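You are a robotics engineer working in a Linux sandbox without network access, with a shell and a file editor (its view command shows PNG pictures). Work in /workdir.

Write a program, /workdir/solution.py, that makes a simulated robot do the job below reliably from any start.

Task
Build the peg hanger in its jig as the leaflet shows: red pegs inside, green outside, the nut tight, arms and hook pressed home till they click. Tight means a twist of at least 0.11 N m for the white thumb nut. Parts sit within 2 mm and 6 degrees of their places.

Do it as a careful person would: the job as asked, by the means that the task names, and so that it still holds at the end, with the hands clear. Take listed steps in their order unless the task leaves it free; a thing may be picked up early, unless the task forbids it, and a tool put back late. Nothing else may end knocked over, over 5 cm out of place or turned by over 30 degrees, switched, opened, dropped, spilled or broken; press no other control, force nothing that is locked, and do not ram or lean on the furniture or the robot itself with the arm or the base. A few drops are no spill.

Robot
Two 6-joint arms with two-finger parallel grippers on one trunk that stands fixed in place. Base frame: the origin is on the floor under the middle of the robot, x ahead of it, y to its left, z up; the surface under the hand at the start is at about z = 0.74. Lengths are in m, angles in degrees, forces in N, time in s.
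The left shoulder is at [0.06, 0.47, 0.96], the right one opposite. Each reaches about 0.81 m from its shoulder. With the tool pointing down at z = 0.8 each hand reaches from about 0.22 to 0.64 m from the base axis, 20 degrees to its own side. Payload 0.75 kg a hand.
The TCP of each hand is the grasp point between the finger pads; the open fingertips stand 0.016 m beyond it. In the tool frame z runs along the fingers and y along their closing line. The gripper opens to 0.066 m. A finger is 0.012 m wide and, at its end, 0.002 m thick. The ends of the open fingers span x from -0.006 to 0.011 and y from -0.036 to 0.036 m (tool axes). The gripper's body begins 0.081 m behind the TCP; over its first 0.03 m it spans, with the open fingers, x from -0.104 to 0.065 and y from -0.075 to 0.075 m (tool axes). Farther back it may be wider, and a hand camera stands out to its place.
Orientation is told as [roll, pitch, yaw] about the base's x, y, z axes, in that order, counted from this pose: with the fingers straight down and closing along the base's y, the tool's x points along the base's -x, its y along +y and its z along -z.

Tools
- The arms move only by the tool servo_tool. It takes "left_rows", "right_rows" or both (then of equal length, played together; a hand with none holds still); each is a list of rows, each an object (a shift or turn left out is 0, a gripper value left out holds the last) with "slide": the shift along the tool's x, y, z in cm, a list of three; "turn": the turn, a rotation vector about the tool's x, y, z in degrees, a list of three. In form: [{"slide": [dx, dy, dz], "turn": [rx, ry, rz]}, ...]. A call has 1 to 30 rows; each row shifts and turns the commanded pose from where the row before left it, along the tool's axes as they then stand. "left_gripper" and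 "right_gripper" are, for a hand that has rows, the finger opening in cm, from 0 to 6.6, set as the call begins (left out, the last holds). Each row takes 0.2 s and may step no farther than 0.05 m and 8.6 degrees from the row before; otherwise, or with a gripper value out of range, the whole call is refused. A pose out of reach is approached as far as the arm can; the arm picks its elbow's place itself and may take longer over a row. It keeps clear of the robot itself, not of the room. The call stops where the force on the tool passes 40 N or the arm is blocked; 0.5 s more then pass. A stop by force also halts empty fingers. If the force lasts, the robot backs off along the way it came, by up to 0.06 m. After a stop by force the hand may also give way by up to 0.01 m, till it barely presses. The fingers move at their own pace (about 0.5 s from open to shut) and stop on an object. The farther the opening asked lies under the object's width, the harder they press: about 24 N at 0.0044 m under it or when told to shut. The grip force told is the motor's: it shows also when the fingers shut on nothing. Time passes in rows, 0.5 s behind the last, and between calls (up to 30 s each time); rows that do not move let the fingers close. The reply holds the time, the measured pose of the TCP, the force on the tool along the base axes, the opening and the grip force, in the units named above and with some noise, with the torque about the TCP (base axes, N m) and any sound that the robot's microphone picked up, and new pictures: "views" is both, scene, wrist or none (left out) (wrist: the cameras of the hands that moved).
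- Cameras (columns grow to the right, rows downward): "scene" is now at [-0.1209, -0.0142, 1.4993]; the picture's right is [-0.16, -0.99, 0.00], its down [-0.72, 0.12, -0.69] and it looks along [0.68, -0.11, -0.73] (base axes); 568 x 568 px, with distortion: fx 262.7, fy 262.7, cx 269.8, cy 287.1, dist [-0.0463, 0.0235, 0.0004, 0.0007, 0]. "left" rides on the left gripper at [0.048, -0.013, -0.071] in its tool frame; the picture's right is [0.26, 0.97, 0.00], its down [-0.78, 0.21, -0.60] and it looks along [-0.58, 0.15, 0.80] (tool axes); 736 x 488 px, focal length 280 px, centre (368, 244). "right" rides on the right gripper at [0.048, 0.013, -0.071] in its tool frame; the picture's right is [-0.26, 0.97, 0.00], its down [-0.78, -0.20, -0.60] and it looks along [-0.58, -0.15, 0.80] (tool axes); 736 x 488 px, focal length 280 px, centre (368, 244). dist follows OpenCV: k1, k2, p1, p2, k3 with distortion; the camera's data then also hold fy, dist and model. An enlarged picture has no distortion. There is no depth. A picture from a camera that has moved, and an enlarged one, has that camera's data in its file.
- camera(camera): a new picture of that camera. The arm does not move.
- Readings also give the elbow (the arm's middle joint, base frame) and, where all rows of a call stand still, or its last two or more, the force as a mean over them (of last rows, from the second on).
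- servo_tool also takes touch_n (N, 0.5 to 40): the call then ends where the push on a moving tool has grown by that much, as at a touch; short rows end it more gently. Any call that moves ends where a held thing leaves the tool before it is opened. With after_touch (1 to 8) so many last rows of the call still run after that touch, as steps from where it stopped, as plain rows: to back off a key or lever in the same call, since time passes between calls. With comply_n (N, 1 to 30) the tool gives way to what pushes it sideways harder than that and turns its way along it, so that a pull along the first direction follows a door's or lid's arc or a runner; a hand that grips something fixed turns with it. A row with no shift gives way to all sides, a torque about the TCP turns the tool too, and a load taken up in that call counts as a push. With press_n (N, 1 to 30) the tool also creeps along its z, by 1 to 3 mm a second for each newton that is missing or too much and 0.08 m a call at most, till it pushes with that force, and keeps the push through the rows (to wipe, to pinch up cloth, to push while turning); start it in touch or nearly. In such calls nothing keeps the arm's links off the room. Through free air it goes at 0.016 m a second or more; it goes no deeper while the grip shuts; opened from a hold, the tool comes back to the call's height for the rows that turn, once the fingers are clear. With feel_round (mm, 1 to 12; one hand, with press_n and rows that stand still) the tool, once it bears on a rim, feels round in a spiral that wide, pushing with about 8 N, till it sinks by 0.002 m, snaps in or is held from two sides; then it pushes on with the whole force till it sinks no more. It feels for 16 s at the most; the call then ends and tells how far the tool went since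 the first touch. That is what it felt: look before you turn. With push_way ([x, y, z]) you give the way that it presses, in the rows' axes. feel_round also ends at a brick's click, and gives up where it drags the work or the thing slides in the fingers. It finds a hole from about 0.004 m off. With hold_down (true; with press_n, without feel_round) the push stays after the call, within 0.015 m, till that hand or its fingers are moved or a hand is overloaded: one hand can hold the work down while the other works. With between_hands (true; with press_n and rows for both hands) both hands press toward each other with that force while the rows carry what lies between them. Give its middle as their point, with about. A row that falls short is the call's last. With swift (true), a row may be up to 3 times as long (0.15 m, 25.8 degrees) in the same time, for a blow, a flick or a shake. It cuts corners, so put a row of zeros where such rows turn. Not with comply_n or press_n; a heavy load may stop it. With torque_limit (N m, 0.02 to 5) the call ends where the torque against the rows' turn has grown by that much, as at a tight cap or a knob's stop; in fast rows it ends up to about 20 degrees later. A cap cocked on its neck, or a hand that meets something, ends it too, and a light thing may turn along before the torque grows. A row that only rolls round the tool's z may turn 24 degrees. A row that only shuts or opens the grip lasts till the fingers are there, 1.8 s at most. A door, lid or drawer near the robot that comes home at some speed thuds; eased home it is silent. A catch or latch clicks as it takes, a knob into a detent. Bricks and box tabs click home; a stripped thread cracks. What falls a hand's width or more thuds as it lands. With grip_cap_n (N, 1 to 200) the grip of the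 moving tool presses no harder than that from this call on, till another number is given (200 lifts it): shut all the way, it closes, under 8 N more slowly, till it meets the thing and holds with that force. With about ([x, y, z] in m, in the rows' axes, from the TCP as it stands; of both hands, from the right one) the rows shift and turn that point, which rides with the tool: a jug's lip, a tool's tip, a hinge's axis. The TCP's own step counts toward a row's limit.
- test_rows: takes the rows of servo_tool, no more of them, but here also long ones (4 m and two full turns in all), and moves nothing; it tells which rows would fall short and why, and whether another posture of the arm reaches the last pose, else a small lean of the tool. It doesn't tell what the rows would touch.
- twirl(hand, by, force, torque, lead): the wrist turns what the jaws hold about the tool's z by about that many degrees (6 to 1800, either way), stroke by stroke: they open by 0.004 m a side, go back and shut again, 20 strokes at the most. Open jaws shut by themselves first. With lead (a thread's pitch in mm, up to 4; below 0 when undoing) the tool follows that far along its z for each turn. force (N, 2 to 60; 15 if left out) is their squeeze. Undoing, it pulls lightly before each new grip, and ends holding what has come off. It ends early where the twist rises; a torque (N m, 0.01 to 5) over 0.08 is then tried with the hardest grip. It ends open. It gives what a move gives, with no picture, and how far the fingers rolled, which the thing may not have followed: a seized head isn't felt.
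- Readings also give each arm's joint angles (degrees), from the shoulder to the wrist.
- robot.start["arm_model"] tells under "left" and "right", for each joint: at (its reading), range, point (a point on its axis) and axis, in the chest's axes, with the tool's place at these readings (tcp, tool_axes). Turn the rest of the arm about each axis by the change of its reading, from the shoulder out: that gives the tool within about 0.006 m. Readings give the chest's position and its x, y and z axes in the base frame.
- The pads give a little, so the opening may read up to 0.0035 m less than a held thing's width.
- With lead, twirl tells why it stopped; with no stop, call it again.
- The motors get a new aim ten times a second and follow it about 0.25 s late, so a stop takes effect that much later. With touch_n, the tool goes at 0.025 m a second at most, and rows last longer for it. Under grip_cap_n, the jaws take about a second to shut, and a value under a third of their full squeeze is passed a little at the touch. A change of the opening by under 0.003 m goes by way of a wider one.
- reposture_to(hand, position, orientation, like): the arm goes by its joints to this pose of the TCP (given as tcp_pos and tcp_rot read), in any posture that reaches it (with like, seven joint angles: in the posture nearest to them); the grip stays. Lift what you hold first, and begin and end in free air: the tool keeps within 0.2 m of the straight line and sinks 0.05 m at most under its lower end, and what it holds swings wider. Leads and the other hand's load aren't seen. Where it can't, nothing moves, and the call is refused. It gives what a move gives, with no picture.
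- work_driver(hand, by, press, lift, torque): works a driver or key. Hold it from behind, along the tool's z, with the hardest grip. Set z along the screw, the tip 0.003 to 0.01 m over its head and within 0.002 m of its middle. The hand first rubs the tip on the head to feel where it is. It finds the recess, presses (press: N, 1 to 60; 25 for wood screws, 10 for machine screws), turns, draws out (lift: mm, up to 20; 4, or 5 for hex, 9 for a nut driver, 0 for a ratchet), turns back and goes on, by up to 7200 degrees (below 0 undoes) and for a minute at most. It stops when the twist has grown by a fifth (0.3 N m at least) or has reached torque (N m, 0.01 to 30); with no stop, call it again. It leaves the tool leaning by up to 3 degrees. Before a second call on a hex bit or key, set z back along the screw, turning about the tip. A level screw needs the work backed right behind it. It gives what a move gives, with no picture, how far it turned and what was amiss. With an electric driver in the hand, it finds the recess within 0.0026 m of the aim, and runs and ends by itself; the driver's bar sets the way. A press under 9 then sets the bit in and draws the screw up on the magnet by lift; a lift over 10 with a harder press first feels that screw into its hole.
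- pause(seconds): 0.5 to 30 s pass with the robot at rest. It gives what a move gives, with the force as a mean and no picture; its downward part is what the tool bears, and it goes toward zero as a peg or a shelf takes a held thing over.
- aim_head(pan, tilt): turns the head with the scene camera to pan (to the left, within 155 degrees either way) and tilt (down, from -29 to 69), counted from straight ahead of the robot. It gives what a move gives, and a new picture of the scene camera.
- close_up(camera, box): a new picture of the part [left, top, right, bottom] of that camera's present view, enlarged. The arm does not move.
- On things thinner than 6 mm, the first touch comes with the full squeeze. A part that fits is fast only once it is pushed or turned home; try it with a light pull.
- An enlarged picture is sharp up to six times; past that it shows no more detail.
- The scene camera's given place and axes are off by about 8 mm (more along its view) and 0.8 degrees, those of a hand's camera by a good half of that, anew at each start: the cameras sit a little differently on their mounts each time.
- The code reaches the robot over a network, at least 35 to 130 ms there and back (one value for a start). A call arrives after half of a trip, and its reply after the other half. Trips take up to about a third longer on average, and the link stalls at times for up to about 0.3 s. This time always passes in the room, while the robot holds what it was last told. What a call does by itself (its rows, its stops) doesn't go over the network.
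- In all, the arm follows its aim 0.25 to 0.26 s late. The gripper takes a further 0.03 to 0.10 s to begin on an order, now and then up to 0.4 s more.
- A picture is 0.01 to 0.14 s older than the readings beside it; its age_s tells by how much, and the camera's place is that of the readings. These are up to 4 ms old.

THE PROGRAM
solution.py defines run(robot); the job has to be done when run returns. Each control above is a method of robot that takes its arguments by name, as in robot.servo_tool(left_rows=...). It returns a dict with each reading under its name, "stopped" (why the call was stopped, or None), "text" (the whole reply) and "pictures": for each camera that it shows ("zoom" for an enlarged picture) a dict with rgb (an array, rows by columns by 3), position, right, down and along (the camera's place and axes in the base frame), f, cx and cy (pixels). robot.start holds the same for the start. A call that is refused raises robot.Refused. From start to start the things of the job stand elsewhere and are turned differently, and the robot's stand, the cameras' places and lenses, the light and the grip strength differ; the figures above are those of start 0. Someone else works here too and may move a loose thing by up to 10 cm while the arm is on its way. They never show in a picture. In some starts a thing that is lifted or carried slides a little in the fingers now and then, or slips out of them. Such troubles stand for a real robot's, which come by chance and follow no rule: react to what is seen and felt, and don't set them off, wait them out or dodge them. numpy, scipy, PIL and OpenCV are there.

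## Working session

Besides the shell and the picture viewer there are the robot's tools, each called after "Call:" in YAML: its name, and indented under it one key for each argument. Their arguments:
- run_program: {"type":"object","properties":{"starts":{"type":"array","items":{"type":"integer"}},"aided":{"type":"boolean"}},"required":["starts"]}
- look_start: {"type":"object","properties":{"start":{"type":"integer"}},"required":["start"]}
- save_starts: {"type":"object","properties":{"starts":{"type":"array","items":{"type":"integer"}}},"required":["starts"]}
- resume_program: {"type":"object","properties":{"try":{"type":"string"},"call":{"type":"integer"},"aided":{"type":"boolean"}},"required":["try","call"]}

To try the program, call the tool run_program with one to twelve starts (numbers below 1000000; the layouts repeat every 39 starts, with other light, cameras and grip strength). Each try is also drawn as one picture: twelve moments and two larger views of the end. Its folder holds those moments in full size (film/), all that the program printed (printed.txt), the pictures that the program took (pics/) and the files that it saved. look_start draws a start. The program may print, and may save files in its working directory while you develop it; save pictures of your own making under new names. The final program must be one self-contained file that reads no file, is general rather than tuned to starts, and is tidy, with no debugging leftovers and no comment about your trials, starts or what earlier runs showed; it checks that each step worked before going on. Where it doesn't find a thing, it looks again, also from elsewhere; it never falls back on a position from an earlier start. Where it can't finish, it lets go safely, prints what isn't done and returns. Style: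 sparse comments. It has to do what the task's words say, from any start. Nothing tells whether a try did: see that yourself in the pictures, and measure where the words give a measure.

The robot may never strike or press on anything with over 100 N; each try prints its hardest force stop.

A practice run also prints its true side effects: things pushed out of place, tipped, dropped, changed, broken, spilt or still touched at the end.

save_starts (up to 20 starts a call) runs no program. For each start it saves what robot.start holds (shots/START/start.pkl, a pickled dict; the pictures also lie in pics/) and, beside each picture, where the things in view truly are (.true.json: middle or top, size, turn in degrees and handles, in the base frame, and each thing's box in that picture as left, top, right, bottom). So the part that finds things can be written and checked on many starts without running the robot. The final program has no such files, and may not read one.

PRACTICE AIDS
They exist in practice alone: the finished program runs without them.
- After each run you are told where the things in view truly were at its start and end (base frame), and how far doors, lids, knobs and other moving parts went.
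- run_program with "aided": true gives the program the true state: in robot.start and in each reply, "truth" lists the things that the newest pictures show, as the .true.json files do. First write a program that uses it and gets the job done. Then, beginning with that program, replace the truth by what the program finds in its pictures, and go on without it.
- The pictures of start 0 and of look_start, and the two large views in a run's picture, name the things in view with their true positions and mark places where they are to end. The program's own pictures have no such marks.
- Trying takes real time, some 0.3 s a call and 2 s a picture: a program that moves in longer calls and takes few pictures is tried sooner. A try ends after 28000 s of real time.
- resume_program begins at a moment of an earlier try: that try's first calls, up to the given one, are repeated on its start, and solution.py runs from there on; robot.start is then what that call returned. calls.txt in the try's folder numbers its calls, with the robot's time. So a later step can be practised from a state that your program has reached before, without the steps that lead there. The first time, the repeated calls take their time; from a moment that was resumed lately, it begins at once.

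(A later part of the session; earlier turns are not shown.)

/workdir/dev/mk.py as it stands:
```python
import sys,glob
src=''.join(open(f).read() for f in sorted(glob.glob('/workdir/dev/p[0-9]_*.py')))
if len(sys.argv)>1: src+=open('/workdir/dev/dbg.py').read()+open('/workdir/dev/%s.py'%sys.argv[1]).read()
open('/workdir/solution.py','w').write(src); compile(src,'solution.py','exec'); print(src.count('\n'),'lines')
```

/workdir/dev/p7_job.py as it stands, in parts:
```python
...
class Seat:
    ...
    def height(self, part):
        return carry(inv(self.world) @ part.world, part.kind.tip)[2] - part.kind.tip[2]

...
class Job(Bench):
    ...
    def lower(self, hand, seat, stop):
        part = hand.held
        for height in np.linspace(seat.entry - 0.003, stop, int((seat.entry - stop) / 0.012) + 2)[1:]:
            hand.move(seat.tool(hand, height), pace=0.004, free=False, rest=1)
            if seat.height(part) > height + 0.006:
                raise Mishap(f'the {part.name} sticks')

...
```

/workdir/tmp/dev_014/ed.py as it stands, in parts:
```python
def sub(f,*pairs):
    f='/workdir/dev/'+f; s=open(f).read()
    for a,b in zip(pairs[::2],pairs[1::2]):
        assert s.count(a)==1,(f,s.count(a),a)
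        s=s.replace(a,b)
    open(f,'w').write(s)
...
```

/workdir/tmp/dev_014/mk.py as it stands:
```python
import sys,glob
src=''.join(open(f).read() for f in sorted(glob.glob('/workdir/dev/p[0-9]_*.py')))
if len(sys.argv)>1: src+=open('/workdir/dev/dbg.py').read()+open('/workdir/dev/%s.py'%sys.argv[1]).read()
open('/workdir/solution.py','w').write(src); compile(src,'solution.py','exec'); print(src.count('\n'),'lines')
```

Call:
run_program:
  starts: [4,7,12]

```text
start 4: the program ran to its end; ended at 1374 s after 821 calls; force stops 0; side effects: none; picture: runs/016_start4/film.png
truly, at the start (base frame, m): white hanger arm middle [0.62, 0.239, 0.759], turned -2.0 degrees; red hanging peg middle [0.524, -0.384, 0.792], turned -93.0 degrees; green hanging peg middle [0.604, -0.389, 0.792], turned -93.0 degrees; white hanger arm middle [0.618, 0.179, 0.759], turned -2.0 degrees; red hanging peg middle [0.522, -0.434, 0.792], turned -93.0 degrees; green hanging peg middle [0.601, -0.439, 0.792], turned -93.0 degrees; white hanger arm middle [0.616, 0.119, 0.759], turned -2.0 degrees; red hanging peg middle [0.519, -0.484, 0.792], turned -93.0 degrees; green hanging peg middle [0.599, -0.489, 0.792], turned -93.0 degrees; white hanger arm middle [0.613, 0.059, 0.759], turned -2.0 degrees; red hanging peg middle [0.516, -0.534, 0.792], turned -93.0 degrees; green hanging peg middle [0.596, -0.538, 0.792], turned -93.0 degrees; purple cover disc middle [0.502, 0.233, 0.754], turned 88.0 degrees; white thumb nut middle [0.498, 0.153, 0.755], turned 88.0 degrees; purple swivel hook middle [0.495, 0.073, 0.795], turned -92.0 degrees; purple hanger hub middle [0.555, -0.15, 0.84], turned -90.0 degrees
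truly, at the end (base frame, m): white hanger arm middle [0.629, -0.151, 0.83], turned 0.0 degrees; red hanging peg middle [0.626, -0.151, 0.817], turned 91.0 degrees; green hanging peg middle [0.678, -0.151, 0.817], turned -91.0 degrees; white hanger arm middle [0.555, -0.076, 0.83], turned 90.0 degrees; red hanging peg middle [0.555, -0.079, 0.817], turned -91.0 degrees; green hanging peg middle [0.554, -0.027, 0.817], turned -89.0 degrees; white hanger arm middle [0.554, -0.225, 0.83], turned -90.0 degrees; red hanging peg middle [0.555, -0.223, 0.817], turned -89.0 degrees; green hanging peg middle [0.554, -0.274, 0.817], turned 91.0 degrees; white hanger arm middle [0.48, -0.15, 0.83], turned 179.0 degrees; red hanging peg middle [0.483, -0.151, 0.817], turned -89.0 degrees; green hanging peg middle [0.43, -0.149, 0.817], turned 91.0 degrees; purple cover disc middle [0.555, -0.151, 0.845], turned 127.0 degrees; white thumb nut middle [0.554, -0.151, 0.857], turned -40.0 degrees; purple swivel hook middle [0.554, -0.151, 0.913], turned -90.0 degrees; dish cloth middle [0.316, 0.494, 0.74], its own corners [[0.189, 0.624, 0.741], [0.184, 0.375, 0.741], [0.437, 0.368, 0.741], [0.441, 0.617, 0.741]], 100% lying open
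321 the cover disc sticks; trying again

start 7: the program ran to its end; ended at 1427 s after 846 calls; force stops 0; side effects: none; picture: runs/016_start7/film.png
truly, at the start (base frame, m): white hanger arm middle [0.614, 0.245, 0.759], turned 0.0 degrees; red hanging peg middle [0.506, -0.384, 0.792], turned -86.0 degrees; green hanging peg middle [0.586, -0.378, 0.792], turned -86.0 degrees; white hanger arm middle [0.614, 0.185, 0.759], turned 0.0 degrees; red hanging peg middle [0.51, -0.434, 0.792], turned -86.0 degrees; green hanging peg middle [0.59, -0.427, 0.792], turned -86.0 degrees; white hanger arm middle [0.614, 0.125, 0.759], turned 0.0 degrees; red hanging peg middle [0.514, -0.483, 0.792], turned -86.0 degrees; green hanging peg middle [0.594, -0.477, 0.792], turned -86.0 degrees; white hanger arm middle [0.614, 0.065, 0.759], turned 0.0 degrees; red hanging peg middle [0.518, -0.533, 0.792], turned -86.0 degrees; green hanging peg middle [0.598, -0.527, 0.792], turned -86.0 degrees; purple cover disc middle [0.495, 0.235, 0.754], turned 90.0 degrees; white thumb nut middle [0.495, 0.155, 0.755], turned 90.0 degrees; purple swivel hook middle [0.495, 0.075, 0.795], turned -90.0 degrees; peg board middle [0.562, -0.455, 0.777], turned -86.0 degrees
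truly, at the end (base frame, m): white hanger arm middle [0.628, -0.152, 0.83], turned 0.0 degrees; red hanging peg middle [0.626, -0.152, 0.817], turned -90.0 degrees; green hanging peg middle [0.677, -0.152, 0.817], turned -91.0 degrees; white hanger arm middle [0.555, -0.077, 0.83], turned 89.0 degrees; red hanging peg middle [0.555, -0.079, 0.817], turned 90.0 degrees; green hanging peg middle [0.556, -0.028, 0.817], turned -91.0 degrees; white hanger arm middle [0.553, -0.226, 0.83], turned -90.0 degrees; red hanging peg middle [0.553, -0.223, 0.817], turned 90.0 degrees; green hanging peg middle [0.553, -0.275, 0.817], turned 91.0 degrees; white hanger arm middle [0.479, -0.15, 0.83], turned 179.0 degrees; red hanging peg middle [0.482, -0.15, 0.817], turned 90.0 degrees; green hanging peg middle [0.43, -0.149, 0.817], turned 91.0 degrees; purple cover disc middle [0.555, -0.151, 0.845], turned -163.0 degrees; white thumb nut middle [0.554, -0.151, 0.857], turned -105.0 degrees; purple swivel hook middle [0.554, -0.151, 0.913], turned -91.0 degrees; dish cloth middle [0.316, 0.494, 0.74], its own corners [[0.189, 0.624, 0.741], [0.184, 0.375, 0.741], [0.437, 0.368, 0.741], [0.441, 0.617, 0.741]], 100% lying open

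start 12: the program ran to its end; ended at 1369 s after 829 calls; force stops 0; side effects: none; picture: runs/016_start12/film.png
truly, at the start (base frame, m): white hanger arm middle [0.613, 0.245, 0.759], turned 0.0 degrees; red hanging peg middle [0.508, -0.383, 0.792], turned -90.0 degrees; green hanging peg middle [0.588, -0.384, 0.792], turned -90.0 degrees; white hanger arm middle [0.613, 0.185, 0.759], turned 0.0 degrees; red hanging peg middle [0.508, -0.433, 0.792], turned -90.0 degrees; green hanging peg middle [0.588, -0.434, 0.792], turned -90.0 degrees; white hanger arm middle [0.613, 0.125, 0.759], turned 0.0 degrees; red hanging peg middle [0.507, -0.483, 0.792], turned -90.0 degrees; green hanging peg middle [0.587, -0.484, 0.792], turned -90.0 degrees; white hanger arm middle [0.613, 0.065, 0.759], turned 0.0 degrees; red hanging peg middle [0.507, -0.533, 0.792], turned -90.0 degrees; green hanging peg middle [0.587, -0.534, 0.792], turned -90.0 degrees; purple cover disc middle [0.495, 0.235, 0.754], turned 90.0 degrees; white thumb nut middle [0.495, 0.155, 0.755], turned 90.0 degrees; purple swivel hook middle [0.495, 0.075, 0.795], turned -90.0 degrees; arm board middle [0.575, 0.155, 0.75], turned -90.0 degrees
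truly, at the end (base frame, m): white hanger arm middle [0.63, -0.151, 0.83], turned 0.0 degrees; red hanging peg middle [0.627, -0.151, 0.817], turned -90.0 degrees; green hanging peg middle [0.679, -0.15, 0.817], turned -105.0 degrees; white hanger arm middle [0.555, -0.076, 0.83], turned 90.0 degrees; red hanging peg middle [0.555, -0.079, 0.817], turned -91.0 degrees; green hanging peg middle [0.555, -0.027, 0.817], turned -90.0 degrees; white hanger arm middle [0.555, -0.225, 0.83], turned -90.0 degrees; red hanging peg middle [0.556, -0.223, 0.817], turned -91.0 degrees; green hanging peg middle [0.555, -0.275, 0.817], turned -89.0 degrees; white hanger arm middle [0.481, -0.151, 0.83], turned 180.0 degrees; red hanging peg middle [0.484, -0.151, 0.817], turned 91.0 degrees; green hanging peg middle [0.431, -0.151, 0.817], turned 90.0 degrees; purple cover disc middle [0.555, -0.15, 0.845], turned -125.0 degrees; white thumb nut middle [0.555, -0.151, 0.857], turned -130.0 degrees; purple swivel hook middle [0.555, -0.151, 0.913], turned -89.0 degrees; dish cloth middle [0.316, 0.494, 0.74], its own corners [[0.188, 0.624, 0.741], [0.184, 0.375, 0.741], [0.437, 0.368, 0.741], [0.441, 0.618, 0.741]], 100% lying open
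664 the green peg sticks; trying again
```

View /workdir/runs/016_start12/film.png

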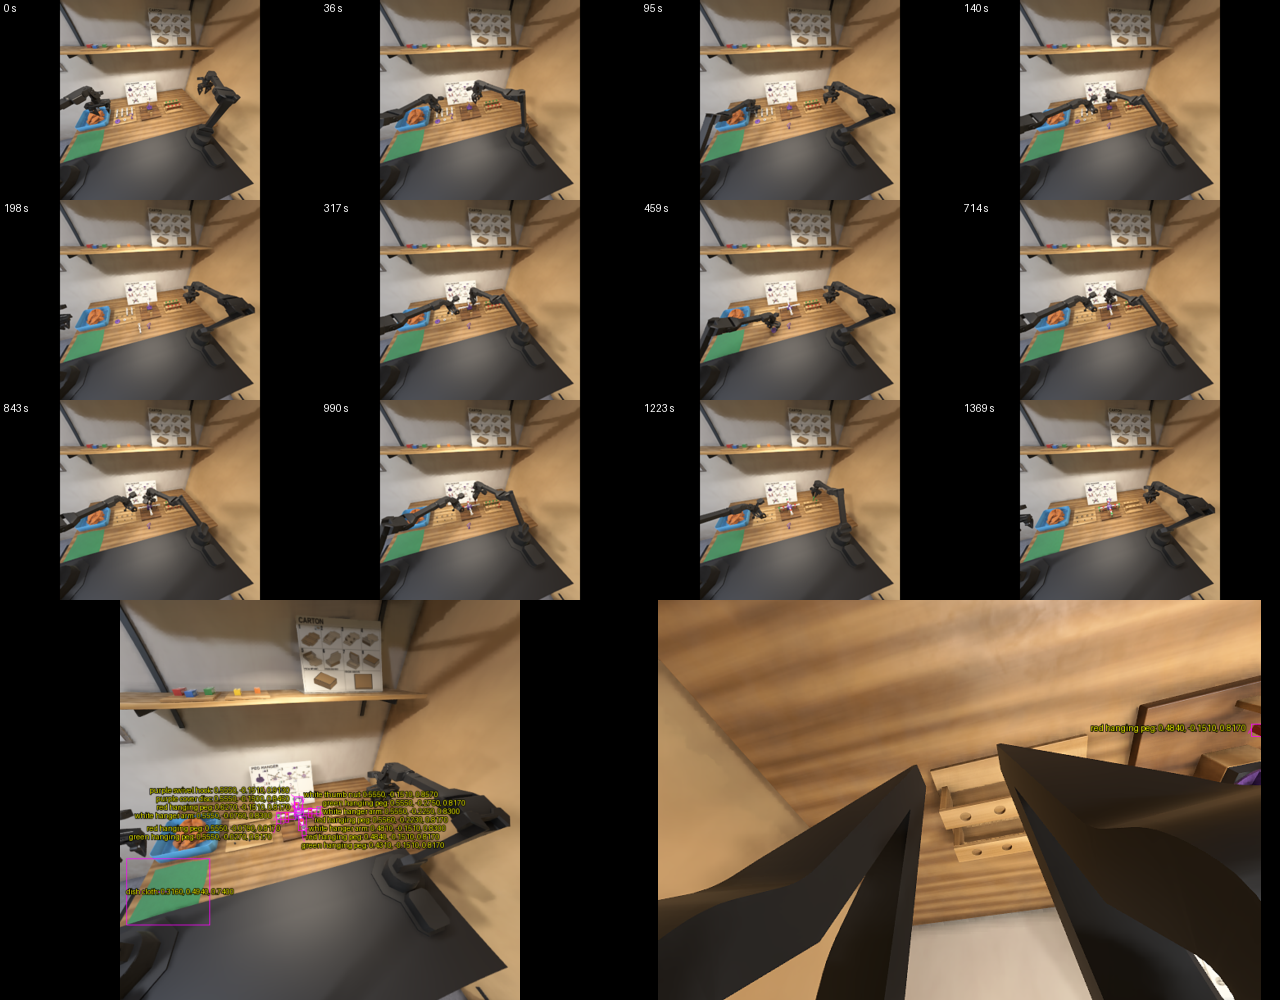

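```bash
cd /workdir; mkdir -p tmp/dev_016; cp dev/p[0-9]_*.py tmp/dev_016/; grep -n "PRINT" runs/016*/trace.txt; awk '$1>=300 && $1<=345' runs/016_start4/trace.txt | cut -c1-200 | grep -v "see .* \(arm\|hub\)" | head -70
```

```text
runs/016_start12/trace.txt:1069: 664 PRINT the green peg sticks; trying again
runs/016_start4/trace.txt:524: 321 PRINT the cover disc sticks; trying again
 300 right grip  at [306.   55.7 757.7]  w 56.6 F [-1.2 -1.3  2.4] Tz 0.07 
 301 right move  at [305.   55.5 780. ] err [-1.  -0.2 -2.7] mm [-0.1  0.4 -0.2] deg w 56.6 F [ 3.   4.3 -2.9] Tz -0.04 
 302    see right cover disc 0.95 [-0.1 -0.3 -0.3] mm [ 0.4 -0.2 -1.1] deg 
 302 >> ENTER right 
 303 right move  at [ 550.4 -154.6  906. ] err [-2.  -3.  -8.2] mm [-0.2  0.8 -0.1] deg w 56.6 F [ 6.8  3.3 -0.7] Tz 0.01 
 304 left move  at [426.8  10.5 953.2] err [-0.3 -1.9  0.9] mm [-0.4 -0.2  0. ] deg w 65.9 F [-3.6  3.9 -0.1] Tz -0.03 
 305    see right cover disc 0.98 [ 0. -0. -0.] mm [ 0.   0.1 -0.4] deg 
 306    see left cover disc 0.94 [ 0.1 -1.   0.1] mm [-0.1  0.  -0.2] deg 
 307 right move  at [ 552.7 -153.7  905.6] err [ 0.5 -2.   4.1] mm [ 0.4  0.1 -0.3] deg w 56.6 F [-2.8 -2.4  0.5] Tz -0.06 
 308    see right cover disc 0.99 [ 0.   0.  -0.1] mm [ 0.   0.3 -0.5] deg 
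 309    see left cover disc 0.91 [ 0.1 -0.1 -0.2] mm [ 0.1  0.1 -0.1] deg 
 310 right trim  at [ 555.  -152.2  902.9]  w 56.6 F [0.9 0.9 2.3] Tz -0.09 asked [ 0.4  2.2 -5. ]
 311 right trim  at [ 550.4 -152.3  896.2]  w 56.6 F [-3.5 -2.5 -0.4] Tz 0.00 asked [-2.9  0.3 -2.5]
 312 right trim  at [ 550.8 -152.2  897.7]  w 56.6 F [-7.2 -4.5  0.3] Tz 0.01 asked [1.9 0.5 4.3]
 313 right trim  at [ 551.4 -152.   898.5]  w 56.6 F [-6.  -3.5 -0.7] Tz -0.07 asked [1.5 0.4 2.8]
 314 right trim  at [ 553.2 -151.7  900.3]  w 56.6 F [-0.7 -0.7  0.2] Tz -0.06 asked [0.8 0.2 2. ]
 315 right trim  at [ 551.5 -152.3  900.4]  w 56.6 F [-5.3 -3.6 -1.8] Tz -0.05 asked [-1.2 -0.2  0.1]
 315 right settle True at [ 551.5 -152.3  900.4] err [-0.7 -0.6 -0. ] mm [ 0.3  0.3 -0.1] deg w 56.6 F [-5.3 -3.6 -1.8] Tz -0.05 
 316 right move  at [ 552.  -152.2  894.3] err [-0.1 -0.5  2.8] mm [ 0.4 -0.  -0.2] deg w 56.6 F [-2.  -0.8  1.1] Tz 0.02 
 316 REL cover disc tip [-0.3 -0.3 36.9] turn [ 0.4 -0.2 -0.2]
 317 right trim  at [ 552.6 -151.9  894.3]  w 56.6 F [0.9 0.9 1.5] Tz 0.03 asked [ 0.1  0.6 -1. ]
 317 REL cover disc tip [ 0.5 -0.3 36.9] turn [ 0.4 -0.5 -0.2]
 318 right trim  at [ 552.3 -152.2  892.3]  w 56.6 F [1.8 1.5 1.2] Tz 0.03 asked [-0.8  0.1 -1. ]
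 318 REL cover disc tip [ 0.  -0.4 34.9] turn [ 0.3 -0.4 -0.3]
 319    see right cover disc 0.99 [ 0.  0. -0.] mm [-0.   0.2 -0.2] deg 
 320    see left cover disc 1.0 [-0.  -0.3 -0.1] mm [-0.   0.1  0.1] deg 
 320 REL cover disc tip [-0.5 -0.5 34.7] turn [ 0.3 -0.5  0. ]
 320 >> LOWER right  
 321 right move  at [ 554.6 -150.9  890.8] err [2.5 0.7 6.6] mm [ 0.9 -0.7 -0.2] deg w 56.6 F [ 0.2 -0.7  1.9] Tz -0.06 
 321 REL cover disc tip [ 2.9 -0.5 33.4] turn [ 0.4 -1.  -0.2]
 321 PRINT the cover disc sticks; trying again
 321 CKPT c0321
 321 >> WITHDRAW
 322 right move  at [ 553.4 -151.9  967.4] err [-1.1 -1.   1.5] mm [ 0.   0.  -0.3] deg w 56.6 F [ 0.6 -0.3 -3.1] Tz -0.06 
 322 >> REVIEW
 323 left move  at [ 339.2  499.8 1011.5] err [-0.9  1.5  1.5] mm [ 0.1 -0.1  0.8] deg w 65.9 F [4.  0.4 0.7] Tz 0.07 
 324 right move  at [ 337.9 -498.  1010.4] err [-2.2  0.1  0.4] mm [ 0.3 -0.8  0.1] deg w 56.6 F [3.9 0.1 0.8] Tz 0.05 
 325    see scene rack 0.98 [-0. -0. -0.] mm [-0.  0. -0.] deg 
 325    see scene red peg 0.81 [-0.1 -0.  -0. ] mm [0.  0.6 0.5] deg 
 325    see scene red peg 1.0 [-0.1 -0.   0. ] mm [-0.   0.2  0.1] deg 
 325    see scene red peg 0.95 [-0.1 -0.1 -0. ] mm [-0.   0.4  0.4] deg 
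 325    see scene red peg 0.97 [-0.1 -0.   0. ] mm [0.  0.4 0.3] deg 
 325    see scene green peg 0.91 [-0.1 -0.1  0. ] mm [0.  0.2 0.2] deg 
 325    see scene green peg 0.96 [-0.1 -0.   0. ] mm [-0.   0.1  0.1] deg 
 325    see scene green peg 0.98 [-0.1 -0.   0.1] mm [-0.1  0.   0.1] deg 
 325    see scene green peg 1.0 [-0.1 -0.   0.1] mm [-0.   0.2  0.2] deg 
 326    see scene jig 0.93 [-0.1 -0.1  0.1] mm [ 0.  0. -0.] deg 
 327    see right cover disc 0.94 [-0.   0.1 -0. ] mm [-0.6  0.1 -0.1] deg 
 327 CKPT c0327
 327 >> FIT cover disc 
 327 >> ENTER right 
 328 right move  at [ 554.2 -150.2  916.6] err [1.8 1.2 2.4] mm [ 0.3 -0.2 -0.3] deg w 56.6 F [-7.7 -4.7 -1.3] Tz -0.03 
 329 left move  at [425.3  13.3 952.7] err [-1.9  0.9  0.5] mm [ 0.1  0.4 -0.6] deg w 65.9 F [-4.8  5.1 -0.6] Tz -0.03 
 330    see right cover disc 0.99 [ 0.1  0.1 -0. ] mm [ 0.5  0.  -0.1] deg 
 331    see left cover disc 0.93 [ 0.2 -0.5 -0.6] mm [0.1 0.  0. ] deg 
 332 right move  at [ 553.1 -150.3  902.7] err [0.6 1.  1.5] mm [ 0.4 -0.1 -0.2] deg w 56.6 F [1.6 0.1 1.2] Tz 0.09 
 333    see right cover disc 0.98 [ 0.  0. -0.] mm [ 0.1  0.1 -0.2] deg 
 334    see left cover disc 0.92 [ 0.  -0.4 -0.2] mm [0. 0. 0.] deg 
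 335 right trim  at [ 551.5 -152.8  895.9]  w 56.6 F [-7.  -3.4 -0.3] Tz 0.01 asked [-0.4 -0.3 -2.4]
 336 right trim  at [ 552.8 -152.   898.2]  w 56.6 F [-6.4 -3.7 -1.1] Tz 0.02 asked [1.2 1.7 4.5]
 337 right trim  at [ 552.7 -152.   900. ]  w 56.6 F [-5.7 -4.7 -1.1] Tz -0.01 asked [-0.2  0.8  2.2]
 337 right settle True at [ 552.7 -152.   900. ] err [ 0.1 -0.8 -0.4] mm [0.  0.4 0.2] deg w 56.6 F [-5.7 -4.7 -1.1] Tz -0.01 
 338 right move  at [ 553.4 -151.5  895.3] err [ 0.9 -0.3  3.9] mm [ 0.2 -0.1  0. ] deg w 56.6 F [1.5 2.3 1.6] Tz 0.00 
 338 REL cover disc tip [ 0.7 -0.7 38. ] turn [ 0.1 -0.2  0. ]
 339 right trim  at [ 553.1 -152.1  892.5]  w 56.6 F [2.4 1.2 1.7] Tz -0.06 asked [-1.4  0.4 -1. ]
 339 REL cover disc tip [ 0.1 -1.  35.2] turn [ 0.2 -0.1  0. ]
 340    see right cover disc 0.97 [ 0.   0.  -0.1] mm [-0.1  0.1 -0. ] deg 
 341    see left cover disc 0.96 [ 0.  -0.2 -0.1] mm [0.  0.1 0. ] deg 
 341 REL cover disc tip [-0.4 -0.6 35.3] turn [ 0.2 -0.1  0.1]
 341 >> LOWER right  
```

```bash
cd /workdir; awk '$1>=645 && $1<=700' runs/016_start12/trace.txt | cut -c1-170 | grep -v "see .* \(arm\|hub\|scene\)" | grep -v "see scene"| head -90
```

```text
 645 right grip  at [ 586.4 -392.7  835.6]  w 20.5 F [-0.4  0.   3.2] Tz -0.04 
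 646 right move  at [ 585.8 -392.8  900.3] err [-0.5 -0.2 -1.2] mm [ 0.4  0.3 -0.6] deg w 20.5 F [-0.2 -0.5 -2.8] Tz -0.03 
 647    see right green peg 0.98 [0.  0.3 1. ] mm [-0.1 -0.5  0.2] deg 
 647 >> ENTER right 
 648 right move  at [ 674.5 -154.3  941.1] err [-3.6  0.9  4.6] mm [0.  0.  0.5] deg w 20.5 F [-8.3 -3.7 -0.6] Tz -0.02 
 649 left move  at [532.7   3.9 953.1] err [2.2 3.1 2. ] mm [-0.4  0.2  0.3] deg w 66.0 F [-8.5  8.  -1.8] Tz 0.06 
 650    see right green peg 0.94 [ 0.  -0.1  0.2] mm [ 0.1  0.3 -0.1] deg 
 651    see left green peg 0.97 [0.2 0.1 0.2] mm [-0.1  0.1 -0.2] deg 
 652 right move  at [ 677.4 -154.3  923.9] err [-0.2  1.7  0.3] mm [ 0.2 -0.1  0.1] deg w 20.3 F [3.8 1.1 1. ] Tz 0.02 
 653    see right green peg 0.97 [-0.  -0.1  0.1] mm [ 0.1  0.3 -0.1] deg 
 654    see left green peg 0.98 [-0.5 -0.1  0.2] mm [-0.  -0.2  0.1] deg 
 655 right trim  at [ 677.8 -154.5  923.3]  w 20.3 F [ 2.3  1.2 -0.5] Tz -0.03 asked [ 0.7 -2.  -0.6]
 656 right trim  at [ 676.9 -156.4  921.4]  w 20.5 F [-9.9 -4.3 -0.2] Tz -0.01 asked [-0.1 -1.5 -0.8]
 657 right trim  at [ 677.3 -156.3  921.8]  w 20.3 F [-7.5 -2.6  0.2] Tz -0.05 asked [1.4 1.3 1.2]
 657 right settle True at [ 677.3 -156.3  921.8] err [-0.7 -1.1 -0.8] mm [-0.5  0.2 -0.1] deg w 20.3 F [-7.5 -2.6  0.2] Tz -0.05 
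 658 right move  at [ 677.  -155.8  914. ] err [-0.7  0.3  0.5] mm [-0.4 -0.1  0.2] deg w 20.3 F [6.2 3.  0.4] Tz 0.03 
 658 REL green peg tip [-0.6 -0.2 53.4] turn [-0.4 -0.1  0.2]
 659    see right green peg 0.93 [-0.   0.   0.1] mm [ 0.   0.2 -0. ] deg 
 660    see left green peg 0.98 [-0.3 -0.2  0.2] mm [ 0.  -0.1 -0. ] deg 
 660 REL green peg tip [-1.5 -0.5 52.8] turn [-0.4 -0.   0.2]
 660 >> LOWER right  
 661 right move  at [ 676.7 -155.2  907. ] err [-1.1  1.2  2.2] mm [-0.1 -0.1  0.4] deg w 20.5 F [-6.5 -2.3  0.2] Tz 0.02 
 661 REL green peg tip [-1.   1.1 46.6] turn [-0.1 -0.1  0.4]
 662 right move  at [ 677.1 -155.2  898.9] err [-0.7  1.4  4.7] mm [ 0.1 -0.5  0.4] deg w 20.3 F [0.3 0.1 2.5] Tz 0.03 
 662 REL green peg tip [-0.1  1.4 38.6] turn [ 0.1 -0.5  0.4]
 663 right move  at [ 676.5 -156.2  884.2] err [-1.3  0.7  0.5] mm [-0.3 -0.3  0.4] deg w 20.3 F [-4.5 -1.8  0.6] Tz -0.01 
 663 REL green peg tip [-1.   0.3 23.7] turn [-0.3 -0.3  0.4]
 664 right move  at [ 678.2 -155.4  879. ] err [0.4 1.7 5.9] mm [-0.1 -0.6  0.5] deg w 20.3 F [1.7 0.3 1.3] Tz -0.03 
 664 REL green peg tip [ 1.3  1.4 18.6] turn [-0.1 -0.6  0.5]
 664 PRINT the green peg sticks; trying again
 664 CKPT c0664
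 664 >> WITHDRAW
 665 right move  at [ 677.3 -156.6  954.8] err [-0.9 -1.2  0.8] mm [-0.1  0.2 -0.1] deg w 20.5 F [ 3.   1.5 -1.8] Tz -0.02 
 665 >> REVIEW
 666 left move  at [ 338.3  498.4 1010.6] err [-1.7  0.2  0.5] mm [-0.1 -0.3  0.1] deg w 66.0 F [3.9 0.1 0.8] Tz 0.03 
 667 right move  at [ 338.5 -497.9 1011.7] err [-1.5  0.3  1.6] mm [ 0.1 -0.7  0. ] deg w 20.3 F [3.5 0.1 1. ] Tz -0.04 
 670    see right green peg 1.0 [ 0.  -0.   0.1] mm [-0.2  0.4 -0.1] deg 
 670 CKPT c0670
 670 >> FIT green peg 
 670 >> ENTER right 
 671 right move  at [ 674.4 -152.2  934.6] err [-2.   2.1 -2. ] mm [-0.3  0.2  0.4] deg w 20.3 F [-8.5 -4.2 -0.8] Tz -0.02 
 672 left move  at [525.6  -3.5 952.4] err [-4.5 -3.6  1. ] mm [-0.1  0.5 -0.3] deg w 66.0 F [-7.8  7.  -1.6] Tz -0.05 
 673    see right green peg 0.91 [0.1 0.3 0.1] mm [ 0.2  0.4 -0.1] deg 
 674    see left green peg 0.97 [-0.5  0.5 -0.1] mm [-0.  -0.4  0.3] deg 
 675 right move  at [ 676.6 -153.2  928.6] err [0.5 1.5 5.3] mm [ 0.3 -0.2  0.1] deg w 20.3 F [0.2 1.1 2.1] Tz 0.01 
 676    see right green peg 0.95 [ 0.  -0.   0.1] mm [ 0.2  0.7 -0.2] deg 
 677    see left green peg 0.99 [-0.4  0.1  0.1] mm [ 0.  -0.5  0.3] deg 
 678 right trim  at [ 675.7 -154.1  920.5]  w 20.3 F [ 0.7 -0.1  1.4] Tz -0.02 asked [-0.4 -1.7 -5.5]
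 678 right settle True at [ 675.7 -154.1  920.5] err [-0.8  0.4 -1.7] mm [-0.   0.2  0.4] deg w 20.3 F [ 0.7 -0.1  1.4] Tz -0.02 
 679 right move  at [ 676.8 -154.3  916.5] err [0.6 0.5 3.3] mm [ 0.2 -0.2 -0. ] deg w 20.3 F [1.1 0.9 1.7] Tz -0.06 
 679 REL green peg tip [ 0.7  0.9 56.4] turn [ 0.3 -0.2 -0. ]
 680 right trim  at [ 675.9 -155.1  912.8]  w 20.3 F [2.4 0.9 1.2] Tz -0.07 asked [-1.3 -1.2 -1. ]
 680 REL green peg tip [-0.4 -0.2 52.7] turn [0.1 0.1 0. ]
 681    see right green peg 0.86 [ 0.  -0.   0.1] mm [ 0.3  0.6 -0.2] deg 
 682    see left green peg 0.98 [-0.3  0.   0. ] mm [ 0.2 -0.5  0.3] deg 
 682 REL green peg tip [-1.3 -0.3 52.2] turn [0.2 0.2 0. ]
 682 >> LOWER right  
 683 right move  at [ 676.1 -154.3  906.5] err [-0.1  0.7  2. ] mm [ 0.3 -0.   0.1] deg w 20.3 F [0.8 0.8 2.1] Tz 0.03 
 683 REL green peg tip [-0.3  1.  46.5] turn [0.3 0.  0.1]
 684 right move  at [ 675.7 -154.4  893. ] err [-0.5  0.8 -0.9] mm [0.3 0.1 0.2] deg w 20.3 F [1.3 0.8 1.9] Tz 0.02 
 684 REL green peg tip [-0.9  1.1 32.9] turn [0.3 0.1 0.2]
 685 right move  at [ 676.5 -155.8  884.2] err [ 0.2 -0.3  0.8] mm [-0.1 -0.  -0. ] deg w 20.5 F [-1.  -1.   2.1] Tz 0.00 
 685 REL green peg tip [ 0.4 -0.5 24. ] turn [-0.1 -0.1 -0. ]
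 686 right move  at [ 676.4 -155.4  873.9] err [0.1 0.3 1.1] mm [ 0.1 -0.2  0.1] deg w 20.3 F [0.  0.4 1.6] Tz 0.03 
 686 REL green peg tip [ 0.4  0.5 13.8] turn [ 0.1 -0.2  0.1]
 687 right move  at [ 676.8 -155.3  862. ] err [ 0.6  0.6 -0.2] mm [ 0.  -0.1  0.1] deg w 20.3 F [0. 0. 2.] Tz 0.01 
 687 REL green peg tip [0.6 0.8 1.9] turn [ 0.1 -0.1  0.1]
 688 right grip  at [ 675.1 -155.   857.8]  w 31.2 F [-1.8 -0.3  1.8] Tz 0.04 
 689 right move  at [ 675.4 -155.1  902. ] err [ 0.3 -0.1 -5.9] mm [-0.2  0.4  0.1] deg w 31.2 F [ 0.1 -0.2 -2.9] Tz -0.06 
 690    see right green peg 0.98 [ 0.2  0.8 -0.2] mm [-0.6  0.6  0.8] deg 
 691    see left green peg 0.98 [ 0.2 -0.3  0.3] mm [ 0.1 -0.1 -0. ] deg 
 691 REL green peg tip [0.1 1.3 0.4] turn [ 1.1  0.1 -0. ]
 692 right move  at [ 339.5 -498.5 1009.9] err [-0.5 -0.3 -0.2] mm [ 0.1 -0.4 -0.1] deg w 31.2 F [3.7 0.6 0.8] Tz 0.05 
 692 CKPT c0692
 692 >> FIT green peg 
 692 >> FIND green peg 
 693 PLAN green peg right at [ 590.3 -437.6  816.2] lean 32 yaw 45
 693 >> PICK green peg right 
 694 right move  at [ 587.8 -441.9  884.1] err [ 0.9 -0.9 -1.4] mm [ 0.1 -0.1  0.1] deg w 66.0 F [-5.1  0.5  0.6] Tz -0.00 
 695    see right green peg 0.96 [ 0.5 -0.2 -0.8] mm [ 0.   0.3 -0.1] deg 
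 696 right move  at [ 586.  -441.3  856. ] err [-0.7 -0.4  0.5] mm [ 0.   0.2 -0. ] deg w 36.0 F [1.3 0.  1.9] Tz -0.01 
 697    see right green peg 0.98 [-0.  -0.3  0.3] mm [-0.1 -0.4  0.3] deg 
 698 right move  at [ 585.8 -441.3  834.6] err [-1.  -0.4 -0.9] mm [ 0.1 -0.2  0.2] deg w 36.0 F [0.4 0.  1.6] Tz 0.03 
 698 right settle True at [ 585.8 -441.3  834.6] err [-1.  -0.4 -0.8] mm [ 0.1 -0.2  0.2] deg w 36.0 F [0.4 0.  1.6] Tz 0.03 
 699 right grip  at [ 585.4 -441.1  834.4]  w 20.5 F [-1.1  0.2  3.7] Tz -0.01 
 700 right move  at [ 584.5 -442.3  899.2] err [-0.9 -1.2 -1.2] mm [ 0.   0.3 -0.8] deg w 20.5 F [-0.1 -0.5 -3.8] Tz -0.03 
```

```bash
cd /workdir/dev; cat ed.py; python3 - <<'E'
from ed import *
sub('p7_job.py', """            if seat.height(part) > height + 0.006:
""", """            if seat.height(part) > height + (0.006 if height > seat.entry - 0.016 else 0.009):
""")
E
python3 mk.py e0
```

```text
def sub(f,*pairs):
    f='/workdir/dev/'+f; s=open(f).read()
    for a,b in zip(pairs[::2],pairs[1::2]):
        assert s.count(a)==1,(f,s.count(a),a)
        s=s.replace(a,b)
    open(f,'w').write(s)
def swap(f,start,end,new):
    f='/workdir/dev/'+f; s=open(f).read(); assert s.count(start)==1,(s.count(start),start); a=s.index(start); b=s.index(end,a+1) if end else len(s)
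    open(f,'w').write(s[:a]+new+s[b:])
1752 lines
```

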